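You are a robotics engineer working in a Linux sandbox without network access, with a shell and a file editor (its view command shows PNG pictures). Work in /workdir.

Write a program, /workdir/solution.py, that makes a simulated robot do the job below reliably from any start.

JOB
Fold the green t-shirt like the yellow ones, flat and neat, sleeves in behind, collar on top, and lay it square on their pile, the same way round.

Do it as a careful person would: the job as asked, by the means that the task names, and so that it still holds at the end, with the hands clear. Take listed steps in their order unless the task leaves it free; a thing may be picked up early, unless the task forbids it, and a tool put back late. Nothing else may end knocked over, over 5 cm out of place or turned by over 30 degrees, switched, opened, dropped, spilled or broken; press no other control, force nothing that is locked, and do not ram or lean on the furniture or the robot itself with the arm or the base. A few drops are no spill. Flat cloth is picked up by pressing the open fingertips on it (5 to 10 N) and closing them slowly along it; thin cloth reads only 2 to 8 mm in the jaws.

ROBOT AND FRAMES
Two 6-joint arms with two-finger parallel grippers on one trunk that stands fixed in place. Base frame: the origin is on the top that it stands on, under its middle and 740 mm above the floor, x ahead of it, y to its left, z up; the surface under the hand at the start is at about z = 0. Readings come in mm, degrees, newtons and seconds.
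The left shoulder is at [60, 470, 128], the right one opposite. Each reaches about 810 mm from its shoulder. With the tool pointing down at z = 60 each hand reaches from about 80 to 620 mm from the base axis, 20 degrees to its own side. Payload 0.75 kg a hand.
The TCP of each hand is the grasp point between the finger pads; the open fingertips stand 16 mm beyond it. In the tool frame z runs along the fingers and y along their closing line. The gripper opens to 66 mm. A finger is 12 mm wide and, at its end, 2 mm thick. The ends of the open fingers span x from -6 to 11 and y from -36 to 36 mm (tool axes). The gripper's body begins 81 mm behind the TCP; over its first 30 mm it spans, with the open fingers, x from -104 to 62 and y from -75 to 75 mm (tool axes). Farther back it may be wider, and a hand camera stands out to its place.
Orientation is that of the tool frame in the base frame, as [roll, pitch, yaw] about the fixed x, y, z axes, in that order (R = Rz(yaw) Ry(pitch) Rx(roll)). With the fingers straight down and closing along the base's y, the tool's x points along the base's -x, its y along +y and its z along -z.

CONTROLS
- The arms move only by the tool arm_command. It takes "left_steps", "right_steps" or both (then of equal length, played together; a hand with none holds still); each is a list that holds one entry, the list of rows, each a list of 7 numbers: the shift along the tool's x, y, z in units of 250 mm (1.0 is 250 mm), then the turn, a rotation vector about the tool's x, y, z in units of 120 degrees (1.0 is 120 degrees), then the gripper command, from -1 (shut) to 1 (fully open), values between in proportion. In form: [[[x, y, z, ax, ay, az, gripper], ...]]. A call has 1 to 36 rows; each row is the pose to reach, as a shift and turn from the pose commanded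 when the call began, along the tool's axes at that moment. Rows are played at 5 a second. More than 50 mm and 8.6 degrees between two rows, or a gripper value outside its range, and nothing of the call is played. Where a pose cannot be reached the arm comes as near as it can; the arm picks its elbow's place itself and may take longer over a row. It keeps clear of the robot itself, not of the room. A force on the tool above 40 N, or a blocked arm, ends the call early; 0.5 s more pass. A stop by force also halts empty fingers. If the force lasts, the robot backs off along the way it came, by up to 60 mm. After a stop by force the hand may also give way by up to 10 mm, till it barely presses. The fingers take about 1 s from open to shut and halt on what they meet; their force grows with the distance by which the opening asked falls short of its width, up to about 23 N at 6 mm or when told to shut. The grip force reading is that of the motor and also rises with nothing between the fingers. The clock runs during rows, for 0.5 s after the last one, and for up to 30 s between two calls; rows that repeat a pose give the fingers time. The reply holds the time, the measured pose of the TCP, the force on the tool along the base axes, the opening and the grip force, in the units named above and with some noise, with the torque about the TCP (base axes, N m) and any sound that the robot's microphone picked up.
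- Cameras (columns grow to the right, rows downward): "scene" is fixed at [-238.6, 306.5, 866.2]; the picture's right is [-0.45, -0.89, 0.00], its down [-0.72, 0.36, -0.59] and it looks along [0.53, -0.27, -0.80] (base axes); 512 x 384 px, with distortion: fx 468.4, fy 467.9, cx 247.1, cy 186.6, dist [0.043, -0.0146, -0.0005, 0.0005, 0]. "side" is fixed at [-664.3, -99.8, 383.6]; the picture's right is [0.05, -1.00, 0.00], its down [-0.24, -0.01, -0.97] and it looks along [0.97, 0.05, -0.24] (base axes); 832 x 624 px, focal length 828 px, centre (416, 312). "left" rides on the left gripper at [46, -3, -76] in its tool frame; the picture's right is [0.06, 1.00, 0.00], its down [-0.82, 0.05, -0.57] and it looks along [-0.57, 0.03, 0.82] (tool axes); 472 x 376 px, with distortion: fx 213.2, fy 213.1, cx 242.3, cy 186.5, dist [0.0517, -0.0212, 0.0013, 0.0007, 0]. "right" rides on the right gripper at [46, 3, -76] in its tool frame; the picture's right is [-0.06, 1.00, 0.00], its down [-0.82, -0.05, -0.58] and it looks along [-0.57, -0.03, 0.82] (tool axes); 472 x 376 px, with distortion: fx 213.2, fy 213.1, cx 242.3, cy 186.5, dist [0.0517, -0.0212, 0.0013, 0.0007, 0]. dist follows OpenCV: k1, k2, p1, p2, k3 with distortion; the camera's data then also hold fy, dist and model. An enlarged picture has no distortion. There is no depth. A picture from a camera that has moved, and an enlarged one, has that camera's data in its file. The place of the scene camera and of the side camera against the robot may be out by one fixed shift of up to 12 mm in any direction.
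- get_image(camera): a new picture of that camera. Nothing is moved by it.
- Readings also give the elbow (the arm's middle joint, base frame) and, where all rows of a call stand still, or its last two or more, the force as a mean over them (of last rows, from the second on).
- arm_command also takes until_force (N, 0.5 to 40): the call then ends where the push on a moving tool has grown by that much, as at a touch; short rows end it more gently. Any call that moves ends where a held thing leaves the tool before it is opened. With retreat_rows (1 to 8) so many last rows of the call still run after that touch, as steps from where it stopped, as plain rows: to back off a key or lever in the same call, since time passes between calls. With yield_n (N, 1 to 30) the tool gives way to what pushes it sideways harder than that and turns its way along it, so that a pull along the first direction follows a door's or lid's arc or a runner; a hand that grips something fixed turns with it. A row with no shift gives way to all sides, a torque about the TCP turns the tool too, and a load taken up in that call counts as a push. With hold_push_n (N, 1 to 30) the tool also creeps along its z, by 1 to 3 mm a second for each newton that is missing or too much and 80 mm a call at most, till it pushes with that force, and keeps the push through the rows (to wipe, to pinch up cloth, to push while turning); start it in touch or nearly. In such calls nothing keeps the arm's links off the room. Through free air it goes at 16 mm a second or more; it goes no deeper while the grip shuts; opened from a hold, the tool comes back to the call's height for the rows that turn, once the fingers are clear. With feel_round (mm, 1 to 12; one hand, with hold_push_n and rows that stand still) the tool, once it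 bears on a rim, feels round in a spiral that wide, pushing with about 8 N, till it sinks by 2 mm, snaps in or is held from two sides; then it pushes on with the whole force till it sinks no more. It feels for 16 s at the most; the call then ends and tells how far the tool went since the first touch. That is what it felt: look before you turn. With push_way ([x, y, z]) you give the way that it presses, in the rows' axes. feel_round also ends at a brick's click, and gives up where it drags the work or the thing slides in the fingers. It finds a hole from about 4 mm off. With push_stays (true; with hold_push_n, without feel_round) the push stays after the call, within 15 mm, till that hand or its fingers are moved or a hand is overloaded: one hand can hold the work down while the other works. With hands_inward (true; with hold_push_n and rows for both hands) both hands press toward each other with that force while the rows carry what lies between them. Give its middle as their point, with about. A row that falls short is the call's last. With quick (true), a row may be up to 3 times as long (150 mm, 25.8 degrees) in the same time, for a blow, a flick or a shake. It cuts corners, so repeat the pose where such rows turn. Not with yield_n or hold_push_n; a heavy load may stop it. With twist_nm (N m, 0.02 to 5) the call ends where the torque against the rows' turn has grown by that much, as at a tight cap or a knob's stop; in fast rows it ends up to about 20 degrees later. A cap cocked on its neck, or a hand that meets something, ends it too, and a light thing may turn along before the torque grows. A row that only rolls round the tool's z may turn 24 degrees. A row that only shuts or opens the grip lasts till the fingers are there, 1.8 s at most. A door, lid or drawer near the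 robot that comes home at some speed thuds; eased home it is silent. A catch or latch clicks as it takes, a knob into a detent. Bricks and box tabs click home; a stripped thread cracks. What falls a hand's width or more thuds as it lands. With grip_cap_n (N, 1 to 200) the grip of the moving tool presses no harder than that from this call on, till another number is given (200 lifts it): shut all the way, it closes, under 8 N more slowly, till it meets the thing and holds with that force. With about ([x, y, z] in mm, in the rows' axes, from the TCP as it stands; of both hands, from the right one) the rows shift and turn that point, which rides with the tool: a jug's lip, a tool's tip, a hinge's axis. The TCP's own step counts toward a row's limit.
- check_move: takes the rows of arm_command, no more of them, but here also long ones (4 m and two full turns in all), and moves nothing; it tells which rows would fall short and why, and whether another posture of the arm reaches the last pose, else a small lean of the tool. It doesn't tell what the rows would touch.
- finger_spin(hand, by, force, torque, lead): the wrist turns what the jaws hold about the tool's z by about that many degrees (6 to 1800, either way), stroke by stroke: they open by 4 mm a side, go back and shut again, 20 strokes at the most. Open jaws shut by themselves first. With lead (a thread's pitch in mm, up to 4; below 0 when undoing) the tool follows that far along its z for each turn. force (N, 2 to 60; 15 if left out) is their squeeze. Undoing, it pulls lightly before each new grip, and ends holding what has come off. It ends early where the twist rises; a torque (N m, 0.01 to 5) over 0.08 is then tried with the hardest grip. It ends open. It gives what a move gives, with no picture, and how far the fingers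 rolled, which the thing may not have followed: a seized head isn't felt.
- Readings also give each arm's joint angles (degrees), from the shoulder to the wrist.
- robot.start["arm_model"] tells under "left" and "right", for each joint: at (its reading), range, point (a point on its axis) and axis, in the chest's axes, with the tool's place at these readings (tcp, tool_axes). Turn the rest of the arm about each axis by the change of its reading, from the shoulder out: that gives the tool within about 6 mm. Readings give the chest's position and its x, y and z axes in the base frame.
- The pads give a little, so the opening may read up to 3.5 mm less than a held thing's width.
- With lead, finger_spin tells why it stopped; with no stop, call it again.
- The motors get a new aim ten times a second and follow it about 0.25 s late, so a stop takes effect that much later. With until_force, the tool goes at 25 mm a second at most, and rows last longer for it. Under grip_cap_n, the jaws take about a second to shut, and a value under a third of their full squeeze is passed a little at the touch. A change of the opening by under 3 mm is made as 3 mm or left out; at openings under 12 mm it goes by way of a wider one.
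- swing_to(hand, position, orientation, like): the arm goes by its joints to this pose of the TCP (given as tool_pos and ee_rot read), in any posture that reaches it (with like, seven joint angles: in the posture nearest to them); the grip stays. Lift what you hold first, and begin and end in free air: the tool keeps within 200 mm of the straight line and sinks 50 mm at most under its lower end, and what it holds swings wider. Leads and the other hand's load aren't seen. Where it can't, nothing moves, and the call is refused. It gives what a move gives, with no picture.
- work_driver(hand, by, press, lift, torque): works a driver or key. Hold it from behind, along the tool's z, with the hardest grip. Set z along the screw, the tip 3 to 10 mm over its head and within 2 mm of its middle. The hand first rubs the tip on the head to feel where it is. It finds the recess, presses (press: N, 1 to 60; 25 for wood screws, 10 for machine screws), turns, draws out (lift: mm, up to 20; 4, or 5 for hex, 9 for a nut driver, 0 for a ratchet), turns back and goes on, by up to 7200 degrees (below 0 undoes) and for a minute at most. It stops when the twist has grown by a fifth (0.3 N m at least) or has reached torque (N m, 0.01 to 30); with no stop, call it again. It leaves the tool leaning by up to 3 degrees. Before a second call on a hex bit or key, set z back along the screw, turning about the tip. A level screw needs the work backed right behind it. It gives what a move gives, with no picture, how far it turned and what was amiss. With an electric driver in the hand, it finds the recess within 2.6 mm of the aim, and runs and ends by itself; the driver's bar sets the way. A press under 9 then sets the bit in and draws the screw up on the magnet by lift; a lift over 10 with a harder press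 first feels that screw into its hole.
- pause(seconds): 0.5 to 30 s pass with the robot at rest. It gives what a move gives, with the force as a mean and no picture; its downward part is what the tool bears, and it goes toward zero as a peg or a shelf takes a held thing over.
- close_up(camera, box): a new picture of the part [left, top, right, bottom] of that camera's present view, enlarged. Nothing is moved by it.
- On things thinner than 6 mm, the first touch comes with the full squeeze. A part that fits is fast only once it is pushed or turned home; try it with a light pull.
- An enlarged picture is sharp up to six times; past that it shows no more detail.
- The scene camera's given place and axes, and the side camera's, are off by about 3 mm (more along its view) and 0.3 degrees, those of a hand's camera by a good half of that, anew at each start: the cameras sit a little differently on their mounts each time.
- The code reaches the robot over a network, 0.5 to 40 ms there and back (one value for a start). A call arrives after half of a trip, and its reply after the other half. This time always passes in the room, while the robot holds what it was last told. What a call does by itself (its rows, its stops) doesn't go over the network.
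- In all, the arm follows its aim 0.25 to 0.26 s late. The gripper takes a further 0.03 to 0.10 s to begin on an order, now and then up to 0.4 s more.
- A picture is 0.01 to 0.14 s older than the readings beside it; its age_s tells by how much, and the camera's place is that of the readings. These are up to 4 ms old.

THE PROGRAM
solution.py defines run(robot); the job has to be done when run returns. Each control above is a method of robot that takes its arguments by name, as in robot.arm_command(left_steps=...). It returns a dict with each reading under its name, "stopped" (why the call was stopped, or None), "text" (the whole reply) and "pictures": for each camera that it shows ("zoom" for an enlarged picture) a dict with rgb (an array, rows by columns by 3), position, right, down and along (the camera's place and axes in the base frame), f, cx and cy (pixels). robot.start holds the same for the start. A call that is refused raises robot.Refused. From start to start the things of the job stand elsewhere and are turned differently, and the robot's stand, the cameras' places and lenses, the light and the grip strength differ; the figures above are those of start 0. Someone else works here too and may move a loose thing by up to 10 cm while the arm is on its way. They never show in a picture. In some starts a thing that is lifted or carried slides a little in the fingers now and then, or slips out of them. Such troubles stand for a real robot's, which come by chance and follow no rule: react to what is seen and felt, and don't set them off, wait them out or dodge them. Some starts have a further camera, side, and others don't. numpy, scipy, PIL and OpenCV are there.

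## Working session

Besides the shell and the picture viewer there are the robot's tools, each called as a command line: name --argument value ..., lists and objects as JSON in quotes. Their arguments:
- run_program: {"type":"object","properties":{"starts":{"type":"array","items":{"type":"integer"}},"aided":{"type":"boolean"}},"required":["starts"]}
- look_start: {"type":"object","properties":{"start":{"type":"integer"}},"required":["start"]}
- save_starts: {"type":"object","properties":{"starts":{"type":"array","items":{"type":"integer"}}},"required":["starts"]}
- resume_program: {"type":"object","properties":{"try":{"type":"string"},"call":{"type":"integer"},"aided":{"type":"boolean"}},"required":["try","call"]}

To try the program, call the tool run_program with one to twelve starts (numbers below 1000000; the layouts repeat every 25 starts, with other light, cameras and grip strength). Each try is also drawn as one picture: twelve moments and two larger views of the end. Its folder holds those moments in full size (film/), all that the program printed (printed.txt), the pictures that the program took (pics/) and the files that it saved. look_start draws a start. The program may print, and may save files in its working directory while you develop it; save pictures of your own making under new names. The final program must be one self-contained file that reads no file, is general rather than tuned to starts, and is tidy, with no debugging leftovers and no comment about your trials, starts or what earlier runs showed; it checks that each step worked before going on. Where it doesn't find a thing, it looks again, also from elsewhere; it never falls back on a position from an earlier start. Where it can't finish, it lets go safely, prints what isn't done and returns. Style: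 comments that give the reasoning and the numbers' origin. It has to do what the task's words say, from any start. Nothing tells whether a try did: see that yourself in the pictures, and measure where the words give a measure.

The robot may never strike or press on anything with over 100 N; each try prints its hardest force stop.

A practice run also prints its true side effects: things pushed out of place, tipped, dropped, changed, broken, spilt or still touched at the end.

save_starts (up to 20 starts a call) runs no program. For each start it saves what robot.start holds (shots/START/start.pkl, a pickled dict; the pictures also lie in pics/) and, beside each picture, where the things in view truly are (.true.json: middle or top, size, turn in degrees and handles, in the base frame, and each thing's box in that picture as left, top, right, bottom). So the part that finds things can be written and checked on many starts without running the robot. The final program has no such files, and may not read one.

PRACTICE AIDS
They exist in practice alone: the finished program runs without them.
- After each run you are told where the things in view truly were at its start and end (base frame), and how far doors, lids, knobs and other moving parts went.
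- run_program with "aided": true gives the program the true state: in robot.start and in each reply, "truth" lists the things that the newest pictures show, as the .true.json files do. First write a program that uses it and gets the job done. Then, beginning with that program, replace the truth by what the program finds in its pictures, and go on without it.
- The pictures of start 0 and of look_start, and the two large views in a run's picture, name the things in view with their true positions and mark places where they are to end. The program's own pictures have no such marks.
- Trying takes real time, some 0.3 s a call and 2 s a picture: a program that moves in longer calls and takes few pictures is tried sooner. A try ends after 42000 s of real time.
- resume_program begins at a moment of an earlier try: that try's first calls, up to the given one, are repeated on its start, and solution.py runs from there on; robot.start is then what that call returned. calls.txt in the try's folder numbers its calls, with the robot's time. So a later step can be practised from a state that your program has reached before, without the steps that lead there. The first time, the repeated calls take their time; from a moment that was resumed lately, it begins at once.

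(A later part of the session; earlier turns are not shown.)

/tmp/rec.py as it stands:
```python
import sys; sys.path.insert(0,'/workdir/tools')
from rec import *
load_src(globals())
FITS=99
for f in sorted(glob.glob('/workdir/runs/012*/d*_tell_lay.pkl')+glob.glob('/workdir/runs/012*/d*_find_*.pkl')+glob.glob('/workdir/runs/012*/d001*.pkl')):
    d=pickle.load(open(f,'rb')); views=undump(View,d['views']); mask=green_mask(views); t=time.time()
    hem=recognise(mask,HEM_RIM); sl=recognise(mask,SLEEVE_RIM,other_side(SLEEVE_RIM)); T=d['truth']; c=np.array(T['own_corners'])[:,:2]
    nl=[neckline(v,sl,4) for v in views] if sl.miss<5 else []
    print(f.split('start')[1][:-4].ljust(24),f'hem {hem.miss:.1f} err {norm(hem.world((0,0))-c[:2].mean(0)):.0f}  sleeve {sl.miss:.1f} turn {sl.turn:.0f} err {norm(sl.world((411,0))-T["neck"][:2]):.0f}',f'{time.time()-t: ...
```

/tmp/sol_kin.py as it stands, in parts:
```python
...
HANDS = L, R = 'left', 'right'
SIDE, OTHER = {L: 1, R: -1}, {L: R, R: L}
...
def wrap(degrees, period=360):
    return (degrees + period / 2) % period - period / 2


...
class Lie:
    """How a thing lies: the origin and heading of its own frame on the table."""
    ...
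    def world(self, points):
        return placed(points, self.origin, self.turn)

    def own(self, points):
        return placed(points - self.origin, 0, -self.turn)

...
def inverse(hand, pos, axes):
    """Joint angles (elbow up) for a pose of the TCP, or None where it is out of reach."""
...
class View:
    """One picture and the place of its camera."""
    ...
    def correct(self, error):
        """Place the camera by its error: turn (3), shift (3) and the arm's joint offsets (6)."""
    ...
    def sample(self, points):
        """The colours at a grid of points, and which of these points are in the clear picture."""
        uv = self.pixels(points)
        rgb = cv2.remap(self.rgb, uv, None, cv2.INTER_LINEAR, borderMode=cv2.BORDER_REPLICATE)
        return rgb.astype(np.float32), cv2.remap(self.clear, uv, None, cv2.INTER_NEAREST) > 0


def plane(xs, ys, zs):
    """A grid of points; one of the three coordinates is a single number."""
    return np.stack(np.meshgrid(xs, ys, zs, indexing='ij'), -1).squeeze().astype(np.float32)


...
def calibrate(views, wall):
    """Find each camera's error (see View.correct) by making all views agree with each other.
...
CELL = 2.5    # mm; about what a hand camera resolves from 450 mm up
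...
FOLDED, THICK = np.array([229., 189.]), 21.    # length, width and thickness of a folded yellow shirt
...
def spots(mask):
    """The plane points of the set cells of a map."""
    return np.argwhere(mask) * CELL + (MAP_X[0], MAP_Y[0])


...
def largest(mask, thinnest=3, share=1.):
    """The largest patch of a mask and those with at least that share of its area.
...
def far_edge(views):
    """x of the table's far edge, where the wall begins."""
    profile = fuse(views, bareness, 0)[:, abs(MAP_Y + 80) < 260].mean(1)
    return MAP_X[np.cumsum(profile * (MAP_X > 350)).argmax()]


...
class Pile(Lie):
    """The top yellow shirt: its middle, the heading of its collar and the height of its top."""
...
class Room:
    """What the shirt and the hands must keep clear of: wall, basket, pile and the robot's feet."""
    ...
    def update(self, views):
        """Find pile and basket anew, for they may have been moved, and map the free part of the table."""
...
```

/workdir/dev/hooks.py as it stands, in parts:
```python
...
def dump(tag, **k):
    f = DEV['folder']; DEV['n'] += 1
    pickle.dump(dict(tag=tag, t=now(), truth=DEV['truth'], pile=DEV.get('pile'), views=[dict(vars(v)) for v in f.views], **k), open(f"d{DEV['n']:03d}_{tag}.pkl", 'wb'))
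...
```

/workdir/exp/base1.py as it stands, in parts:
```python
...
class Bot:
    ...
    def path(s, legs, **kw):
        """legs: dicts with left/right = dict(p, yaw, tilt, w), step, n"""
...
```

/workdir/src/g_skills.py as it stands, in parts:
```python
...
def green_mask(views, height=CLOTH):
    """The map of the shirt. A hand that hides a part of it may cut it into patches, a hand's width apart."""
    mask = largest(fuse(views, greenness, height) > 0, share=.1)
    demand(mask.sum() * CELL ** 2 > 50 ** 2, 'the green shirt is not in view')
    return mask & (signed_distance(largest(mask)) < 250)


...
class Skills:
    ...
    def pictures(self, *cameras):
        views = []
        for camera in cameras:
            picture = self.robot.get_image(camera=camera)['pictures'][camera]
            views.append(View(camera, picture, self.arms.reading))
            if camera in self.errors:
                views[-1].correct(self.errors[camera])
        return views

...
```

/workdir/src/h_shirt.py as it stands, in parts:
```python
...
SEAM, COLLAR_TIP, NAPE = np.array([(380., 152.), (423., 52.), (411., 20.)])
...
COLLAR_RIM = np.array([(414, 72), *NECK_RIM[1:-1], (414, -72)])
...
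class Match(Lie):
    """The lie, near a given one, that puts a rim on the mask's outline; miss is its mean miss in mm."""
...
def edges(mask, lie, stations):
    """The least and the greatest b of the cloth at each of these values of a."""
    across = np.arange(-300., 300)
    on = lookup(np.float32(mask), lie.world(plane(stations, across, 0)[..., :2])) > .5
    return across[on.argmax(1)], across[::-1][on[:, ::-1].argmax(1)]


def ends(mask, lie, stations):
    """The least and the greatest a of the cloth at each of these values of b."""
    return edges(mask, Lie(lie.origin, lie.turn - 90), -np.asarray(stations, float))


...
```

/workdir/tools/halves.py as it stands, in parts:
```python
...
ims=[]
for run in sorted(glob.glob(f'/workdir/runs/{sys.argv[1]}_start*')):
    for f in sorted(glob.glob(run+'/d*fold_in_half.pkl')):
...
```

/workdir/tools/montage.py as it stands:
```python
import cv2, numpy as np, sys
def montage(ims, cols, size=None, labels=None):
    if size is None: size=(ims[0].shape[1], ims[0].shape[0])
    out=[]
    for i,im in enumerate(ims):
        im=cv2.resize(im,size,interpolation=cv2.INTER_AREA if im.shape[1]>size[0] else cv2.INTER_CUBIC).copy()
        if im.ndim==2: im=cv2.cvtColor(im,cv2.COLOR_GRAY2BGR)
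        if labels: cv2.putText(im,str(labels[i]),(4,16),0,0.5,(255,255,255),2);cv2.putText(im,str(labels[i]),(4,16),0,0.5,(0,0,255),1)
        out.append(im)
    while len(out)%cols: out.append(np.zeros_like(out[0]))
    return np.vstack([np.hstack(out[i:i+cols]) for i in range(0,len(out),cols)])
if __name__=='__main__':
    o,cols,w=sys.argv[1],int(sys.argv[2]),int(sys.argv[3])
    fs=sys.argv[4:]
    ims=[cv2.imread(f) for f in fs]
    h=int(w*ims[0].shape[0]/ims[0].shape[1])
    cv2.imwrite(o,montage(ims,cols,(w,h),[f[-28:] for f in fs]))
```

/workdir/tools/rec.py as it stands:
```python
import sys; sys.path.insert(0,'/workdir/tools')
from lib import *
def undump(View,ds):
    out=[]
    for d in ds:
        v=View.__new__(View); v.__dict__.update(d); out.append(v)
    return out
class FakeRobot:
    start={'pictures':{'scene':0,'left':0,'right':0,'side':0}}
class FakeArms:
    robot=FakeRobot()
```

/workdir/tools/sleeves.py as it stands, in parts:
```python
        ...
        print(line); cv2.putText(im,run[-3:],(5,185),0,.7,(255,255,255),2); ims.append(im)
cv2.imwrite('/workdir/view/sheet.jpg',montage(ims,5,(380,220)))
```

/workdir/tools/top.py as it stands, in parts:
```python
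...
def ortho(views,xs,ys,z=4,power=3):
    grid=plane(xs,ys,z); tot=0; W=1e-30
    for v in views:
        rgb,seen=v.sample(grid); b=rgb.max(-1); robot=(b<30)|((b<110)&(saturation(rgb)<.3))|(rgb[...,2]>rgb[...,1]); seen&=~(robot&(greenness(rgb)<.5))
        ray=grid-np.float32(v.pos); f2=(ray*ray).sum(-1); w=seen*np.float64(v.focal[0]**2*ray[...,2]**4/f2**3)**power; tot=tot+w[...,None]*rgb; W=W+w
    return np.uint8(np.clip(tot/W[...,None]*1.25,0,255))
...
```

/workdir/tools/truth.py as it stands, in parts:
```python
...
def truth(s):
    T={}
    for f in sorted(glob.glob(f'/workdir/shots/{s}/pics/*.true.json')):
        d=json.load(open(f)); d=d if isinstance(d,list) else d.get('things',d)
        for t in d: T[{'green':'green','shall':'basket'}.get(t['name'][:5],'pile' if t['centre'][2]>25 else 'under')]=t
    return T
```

View /workdir/runs/029_start1000/film.png

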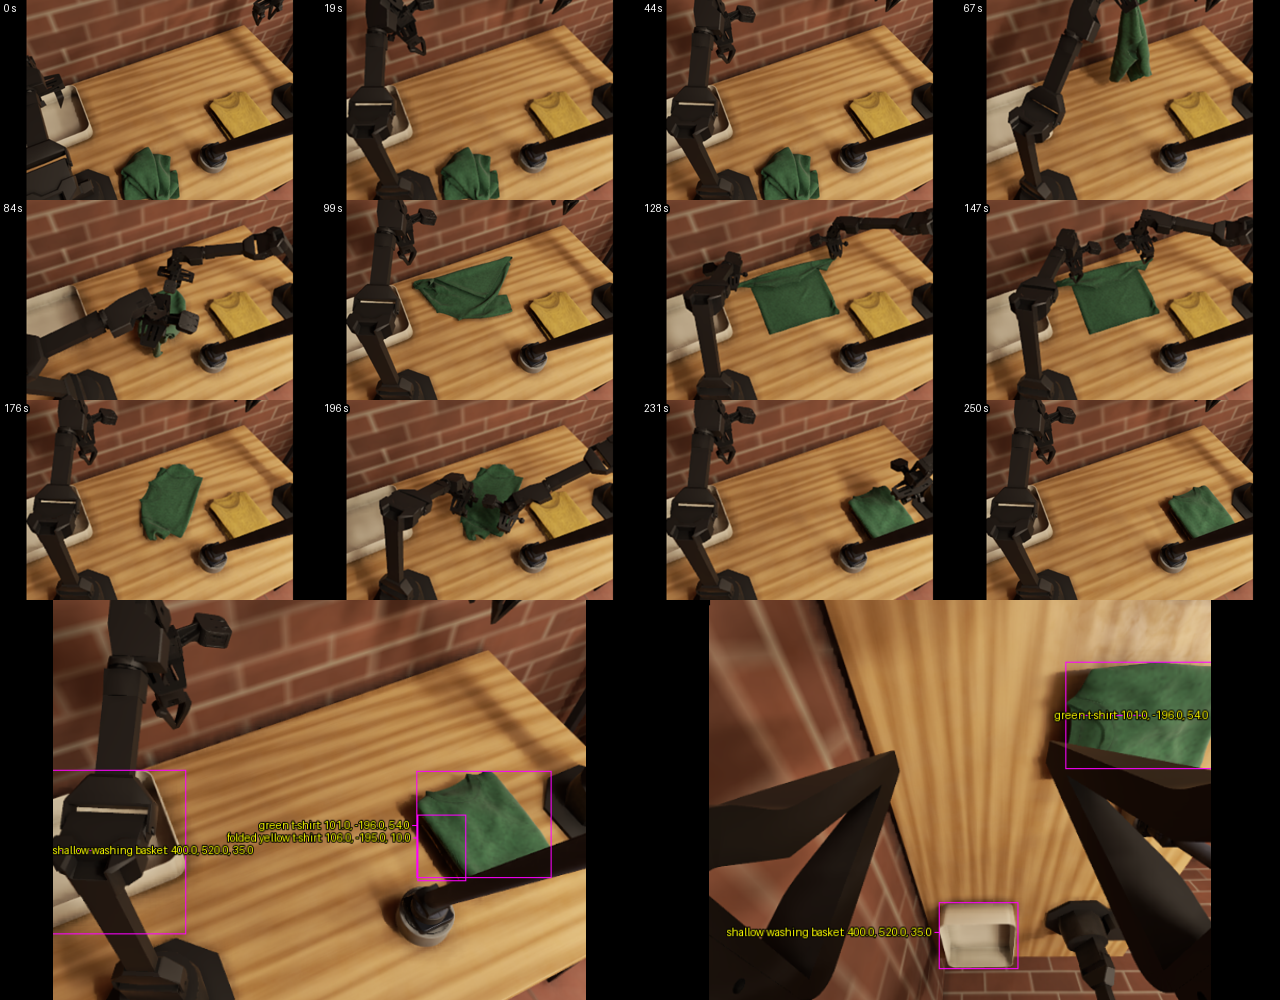

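```bash
cd /workdir; cat > tools/clean.py <<'EOF'
"""views of a clean run rebuilt from its pics"""
import sys; sys.path.insert(0,'/workdir/tools')
from top import *
import json,os,re
from PIL import Image
np.set_printoptions(precision=0,suppress=True,linewidth=200)
MOUNT={L:(np.array([46.7,-3.1,-75.9]),np.array([[.061,-.816,-.575],[.998,.05,.036],[-.001,-.576,.817]])),R:(np.array([46.5,3.,-76.8]),np.array([[-.06,-.817,-.574],[.998,-.049,-.035],[0,-.575,.818]]))}
def ortho3(M): u,_,v=np.linalg.svd(M); return u@v
def load(f,cam=None,opening=66.):
    p=json.load(open(f)); p['rgb']=np.array(Image.open(f[:-5]+'.png').convert('RGB')); cam=cam or f[:-5].split('_')[-1]; rd={}
    if cam in HANDS:
        A=ortho3(np.array([p[k] for k in('right','down','along')]).T@MOUNT[cam][1].T); q=inverse(cam,np.array(p['position'])-A@MOUNT[cam][0],A); q[[0,3,5]]*=-SIDE[cam]
        rd={cam+'_joint angles':[q[0],q[1],0,*q[2:]],cam+'_gripper_width':opening}
    v=View(cam,p,rd); v.n=int(os.path.basename(f).split('_')[0]); return v
def files(run): return sorted((f for f in glob.glob(run+'/pics/*.json') if 'true' not in f and 'zoom' not in f and '/000_' not in f),key=lambda f:int(os.path.basename(f).split('_')[0]))
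def bearings(run):
    c=run+'/bearings.pkl'
    if not os.path.exists(c):
        vs=[load(f) for f in files(run)[:17]]; e,n=calibrate(vs,far_edge(vs)+15); room=Room(vs); pickle.dump((e,n,{**vars(room),'pile':vars(room.pile)}),open(c,'wb'))
    e,n,r=pickle.load(open(c,'rb')); room=Room.__new__(Room); p=Pile.__new__(Pile); vars(p).update(r['pile']); vars(room).update({**r,'pile':p}); return e,room
def views(run,fs):
    e,_=bearings(run); vs=[load(f) for f in fs]
    for v in vs: v.correct(e[v.camera])
    return vs
if __name__=='__main__':
    for run in sys.argv[1:]: e,room=bearings(run); print(run,room.pile.origin,round(room.pile.turn,1),room.pile.top,room.far)
EOF
ls -d runs/029_start* | OMP_NUM_THREADS=1 xargs -P2 -n6 python3 tools/clean.py; cat tools/truth.py | head -30
```

```text
runs/029_start1014 [ 202. -198.] 0.0 42.0 675.0
runs/029_start1015 [ 105. -221.] 0.0 42.0 687.5
runs/029_start1017 [  96. -183.] 17.1 42.0 627.5
runs/029_start1018 [ 206. -255.] -5.9 42.0 677.5
runs/029_start1020 [ 154. -199.] 27.9 42.0 632.5
runs/029_start1021 [ 122. -195.] 3.0 42.0 627.5
runs/029_start1000 [ 111. -199.] 0.0 42.0 577.5
runs/029_start1004 [  55. -195.] 20.7 42.0 632.5
runs/029_start1009 [ 170. -239.] -4.4 42.0 627.5
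runs/029_start1010 [ 197. -135.] 9.0 42.0 677.5
runs/029_start1011 [ 154. -189.] 18.4 42.0 677.5
runs/029_start1013 [ 195. -223.] 14.7 42.0 675.0
import json,glob
def truth(s):
    T={}
    for f in sorted(glob.glob(f'/workdir/shots/{s}/pics/*.true.json')):
        d=json.load(open(f)); d=d if isinstance(d,list) else d.get('things',d)
        for t in d: T[{'green':'green','shall':'basket'}.get(t['name'][:5],'pile' if t['centre'][2]>25 else 'under')]=t
    return T
```

```bash
cd /workdir; cat > tools/cpackets.py <<'EOF'
"""cpackets.py RUN: last look at each packet of a clean run, in the true pile's frame"""
import sys; sys.path.insert(0,'/workdir/tools')
from clean import *
from truth import truth
ims=[]
for run in sorted(glob.glob(f'/workdir/runs/{sys.argv[1]}_start*')):
    S=int(run.split('start')[-1])
    if sys.argv[2:] and str(S) not in sys.argv[2:]: continue
    e,room=bearings(run); tp=truth(S%25).get('pile'); p=room.pile
    if tp: p.origin,p.turn=np.array(tp['centre'][:2]),wrap(tp['yaw']+90)
    vs=[v for v in views(run,files(run)[-3:]) if v.camera in HANDS]
    mask=largest(green_mask(vs,p.top+.6*THICK)); low,high=(f(p.own(spots(mask)),0) for f in(np.min,np.max))
    right,left=np.median(edges(mask,p,np.arange(-.4,.31,.05)*FOLDED[0]),1); near=np.median(ends(mask,p,np.arange(-.4,.41,.05)*FOLDED[1])[0])
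    col=Match(mask,COLLAR_RIM,Lie(p.world((high[0]-COLLAR_TIP[0],0)),p.turn)); far,mid=p.own(col.world(COLLAR_TIP*(1,0)))
    print(S,'true' if tp else 'est ','box',low,high,'size',high-low,'off',np.r_[low+FOLDED/2,high-FOLDED/2],f'near {near:.0f} far {far:.0f} right {right:.0f} left {left:.0f} stray {max(*(high-(far,left)),*((near,right)-low)):.0f} collar b {mid:.0f} turn {wrap(col.turn-p.turn):.0f} fill {mask.sum()*CELL**2/np.prod(high-low):.2f}')
    ax=np.arange(168,-168,-.7); g=plane(ax,ax,58); g[...,:2]=p.world(g[...,:2]); tot=0;W=1e-30
    for v in vs:
        rgb,seen=v.sample(g); ray=g-np.float32(v.pos); f2=(ray*ray).sum(-1); w=seen*np.float64(ray[...,2]**4/f2**3*1e5)**6; tot=tot+w[...,None]*rgb; W=W+w
    im=np.uint8(np.clip(tot/W[...,None]*1.25,0,255))[...,::-1].copy()
    for m,c in((0,(0,0,255)),(25,(255,255,255))): cv2.rectangle(im,(int((168-94.5-m)/.7),int((168-114.5-m)/.7)),(int((168+94.5+m)/.7),int((168+114.5+m)/.7)),c,1)
    cv2.putText(im,str(S),(8,24),0,.7,(255,255,255),2); ims.append(im)
cv2.imwrite('/workdir/view/sheet.jpg',montage(ims,4,(480,480)))
EOF
python3 tools/cpackets.py 029 1000 1004 1009 1010 1011 1013 1015 1017 1018 1020 1021
```

```text
1000 true box [-117.  -98.] [115.  96.] size [232. 194.] off [-3. -3.  1.  1.] near -112 far 114 right -95 left 94 stray 5 collar b -1 turn 3 fill 0.91
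1004 est  box [-106.  -90.] [119. 103.] size [226. 192.] off [8. 5. 5. 8.] near -102 far 119 right -85 left 102 stray 5 collar b -6 turn -1 fill 0.91
1009 true box [-112. -101.] [122. 106.] size [234. 207.] off [ 3. -7.  8. 11.] near -107 far 117 right -91 left 99 stray 10 collar b 3 turn 3 fill 0.83
1010 true box [-117.  -97.] [124. 107.] size [241. 203.] off [-3. -2. 10. 12.] near -112 far 121 right -93 left 98 stray 9 collar b -3 turn 4 fill 0.84
1011 true box [-113.  -98.] [133. 101.] size [246. 199.] off [ 1. -3. 18.  7.] near -104 far 125 right -95 left 100 stray 9 collar b 4 turn 7 fill 0.86
1013 true box [-119.  -90.] [124. 107.] size [242. 197.] off [-4.  4.  9. 13.] near -107 far 121 right -87 left 104 stray 12 collar b 4 turn 3 fill 0.88
1015 true box [-110.  -90.] [130. 101.] size [240. 191.] off [ 4.  4. 15.  6.] near -104 far 130 right -85 left 99 stray 6 collar b 6 turn 3 fill 0.90
1017 true box [-108.  -98.] [120. 100.] size [229. 198.] off [ 6. -4.  6.  6.] near -103 far 123 right -95 left 99 stray 5 collar b -10 turn 1 fill 0.91
1018 true box [-110.  -97.] [124. 107.] size [234. 204.] off [ 4. -2.  9. 13.] near -98 far 120 right -92 left 103 stray 12 collar b 8 turn 7 fill 0.87
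1020 true box [-112.  -83.] [115. 108.] size [227. 191.] off [ 2. 11.  1. 14.] near -107 far 114 right -78 left 106 stray 5 collar b 10 turn -2 fill 0.90
1021 true box [-113. -100.] [121.  99.] size [234. 199.] off [ 2. -5.  6.  5.] near -107 far 122 right -96 left 98 stray 6 collar b -4 turn 0 fill 0.90
```

View /workdir/view/sheet.jpg

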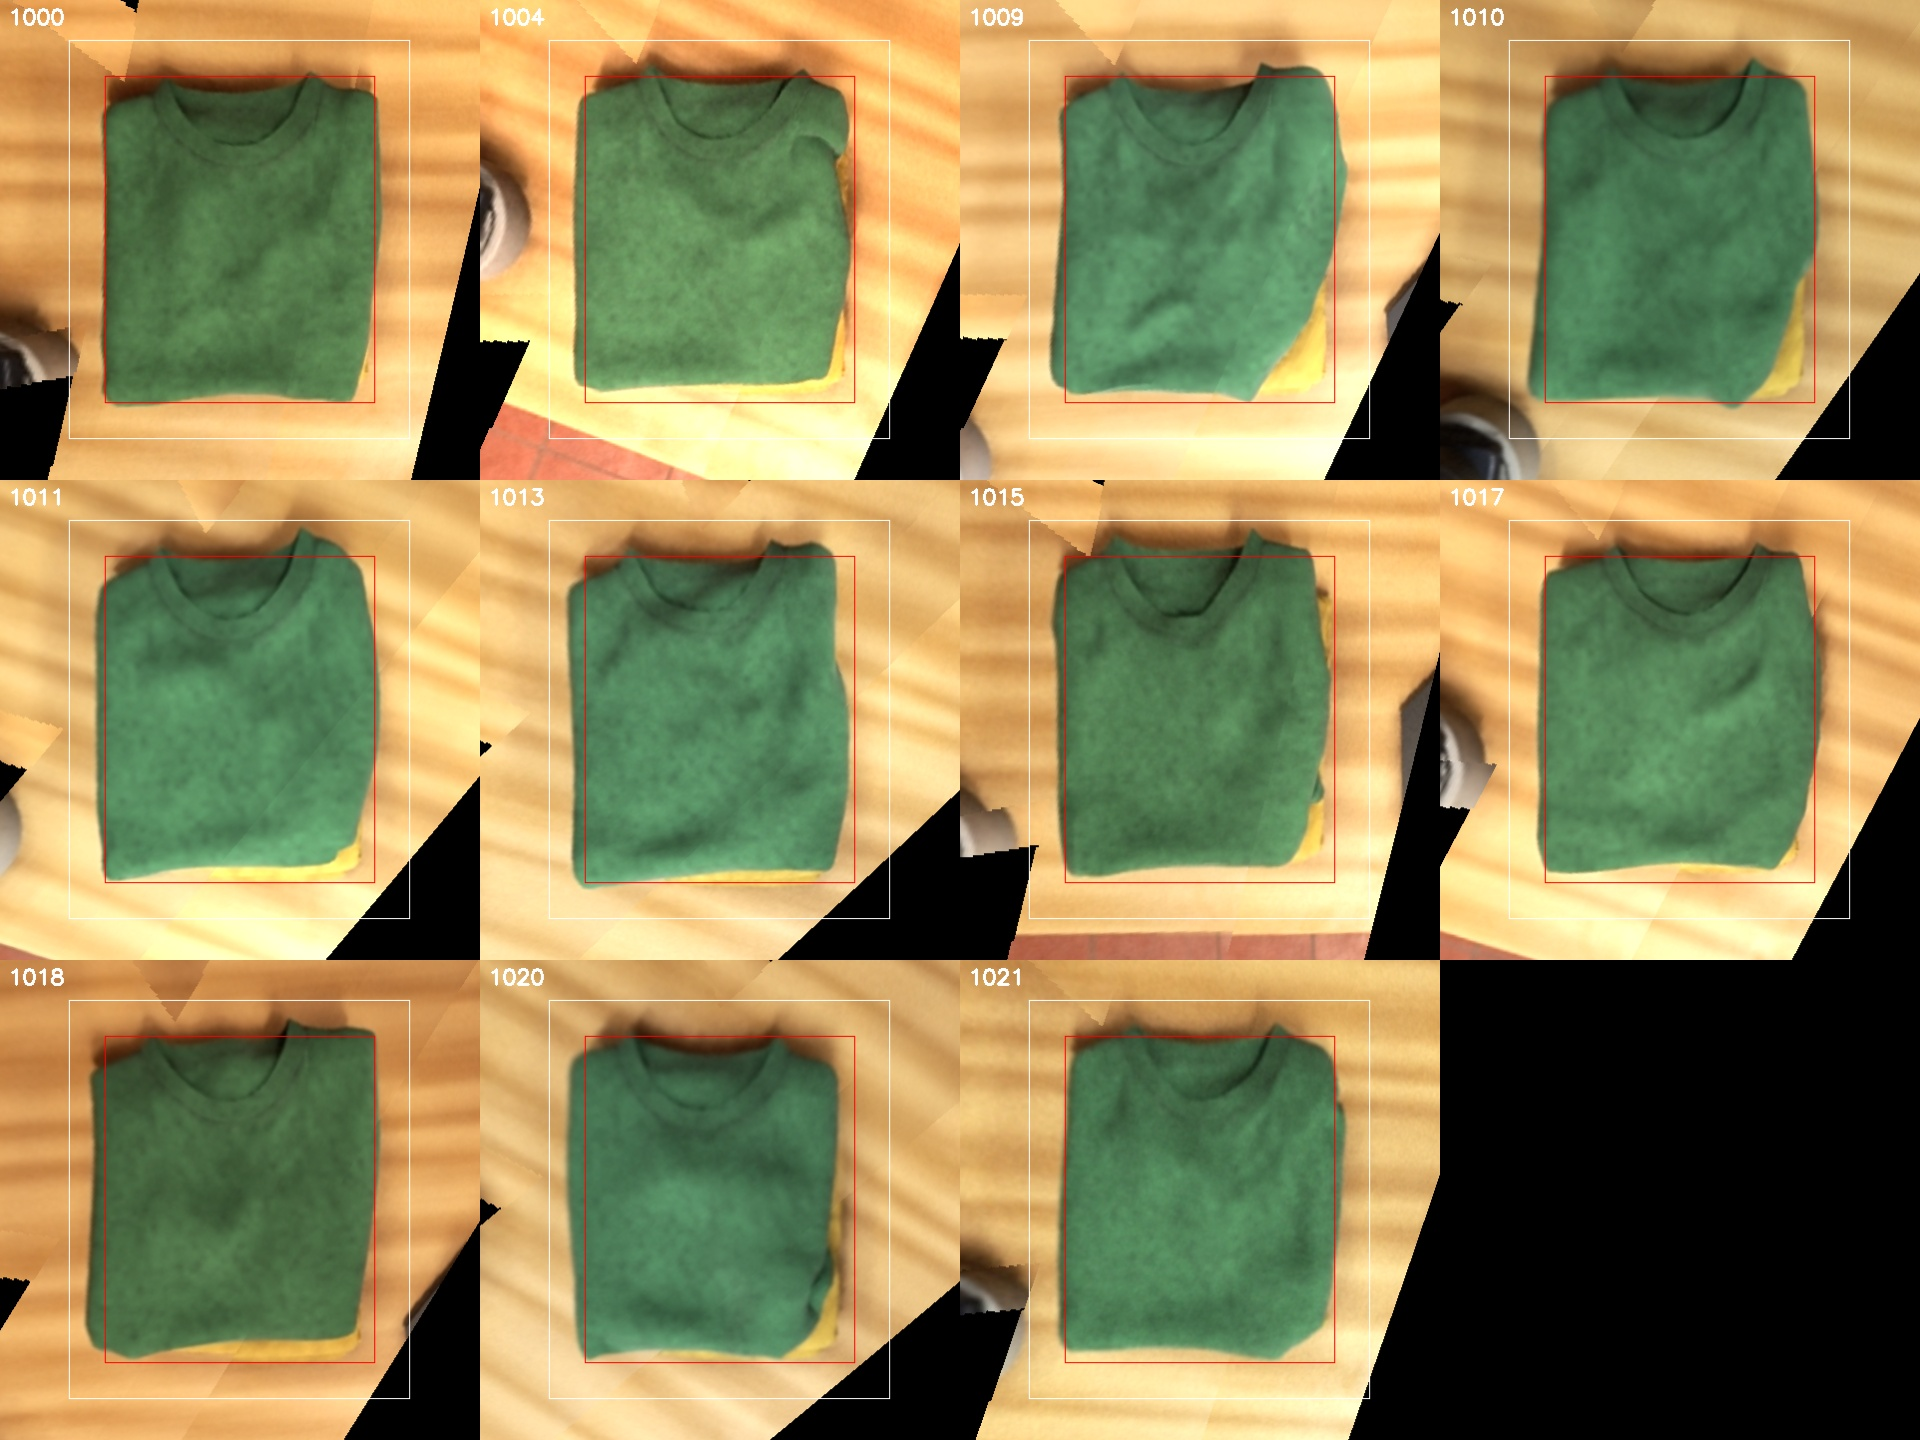

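```bash
cd /workdir; cat > tools/cstory.py <<'EOF'
"""cstory.py RUNDIR: fused top view for each look (scene picture + following hand pictures) of a clean run"""
import sys; sys.path.insert(0,'/workdir/tools')
from clean import *
def looks(run):
    fs=files(run)[17:]; out=[]; i=0; num=lambda f:int(os.path.basename(f).split('_')[0])
    for i,f in enumerate(fs):
        if 'scene' in f:
            g=[f]
            for h in fs[i+1:i+6]:
                if 'scene' in h or num(h)-num(g[-1])>5: break
                g.append(h)
            out.append(g)
    return out
def times(run):
    """picture file -> (call, time)"""
    calls=[l.split() for l in open(run+'/calls.txt')]; gets=[(int(c[0]),float(c[1])) for c in calls if c[3]=='get_image']
    return dict(zip(files(run),gets))
if __name__=='__main__':
    ims=[]
    for run in sys.argv[1:]:
        T=times(run); box,res=(-120,720,-420,460),2.3
        for g in looks(run):
            vs=views(run,g); im=ortho(vs,np.arange(box[1],box[0],-res),np.arange(box[3],box[2],-res))[...,::-1].copy()
            cv2.putText(im,f'{run[-4:]} #{T[g[0]][0]} {T[g[0]][1]:.0f}s p{vs[0].n} x{len(g)}',(5,20),0,.6,(255,255,255),2); ims.append(im)
    cv2.imwrite('/workdir/view/sheet.jpg',montage(ims,5 if len(ims)<=20 else 6,(383,366) if len(ims)<=20 else (325,310)))
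EOF
python3 tools/cstory.py runs/029_start1014
```

```text
(no output)
```

View /workdir/view/sheet.jpg

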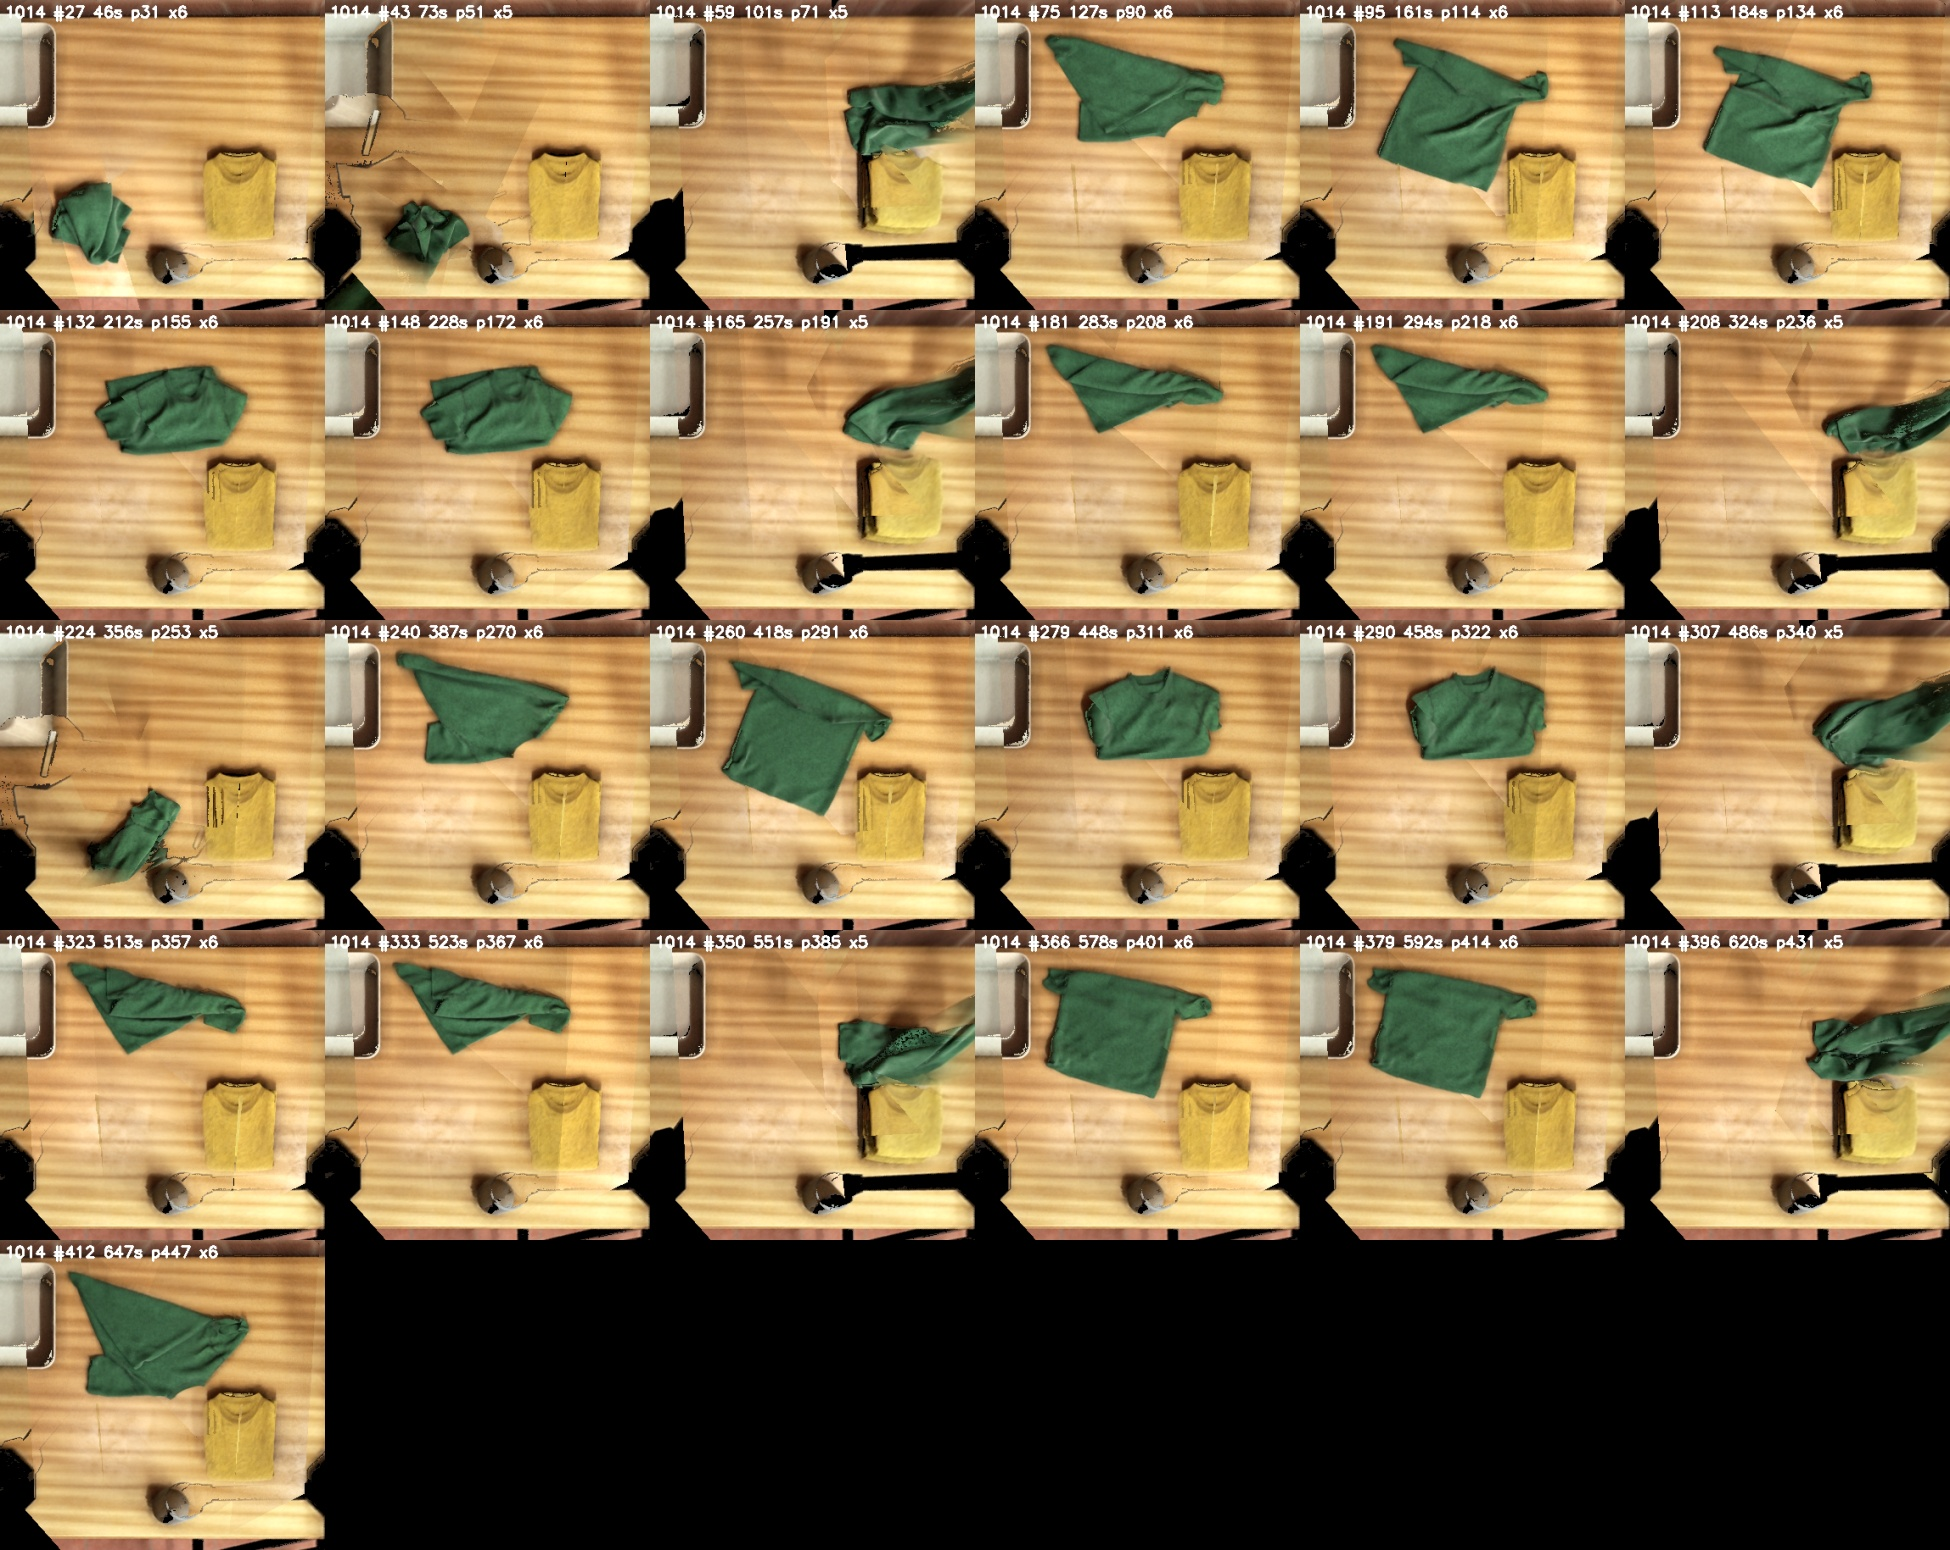

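```bash
cd /workdir; python3 tools/cstory.py runs/029_start1009; cp view/sheet.jpg view/a.jpg; python3 tools/cstory.py runs/029_start1018 runs/029_start1010; cp view/sheet.jpg view/b.jpg
```

```text
(no output)
```

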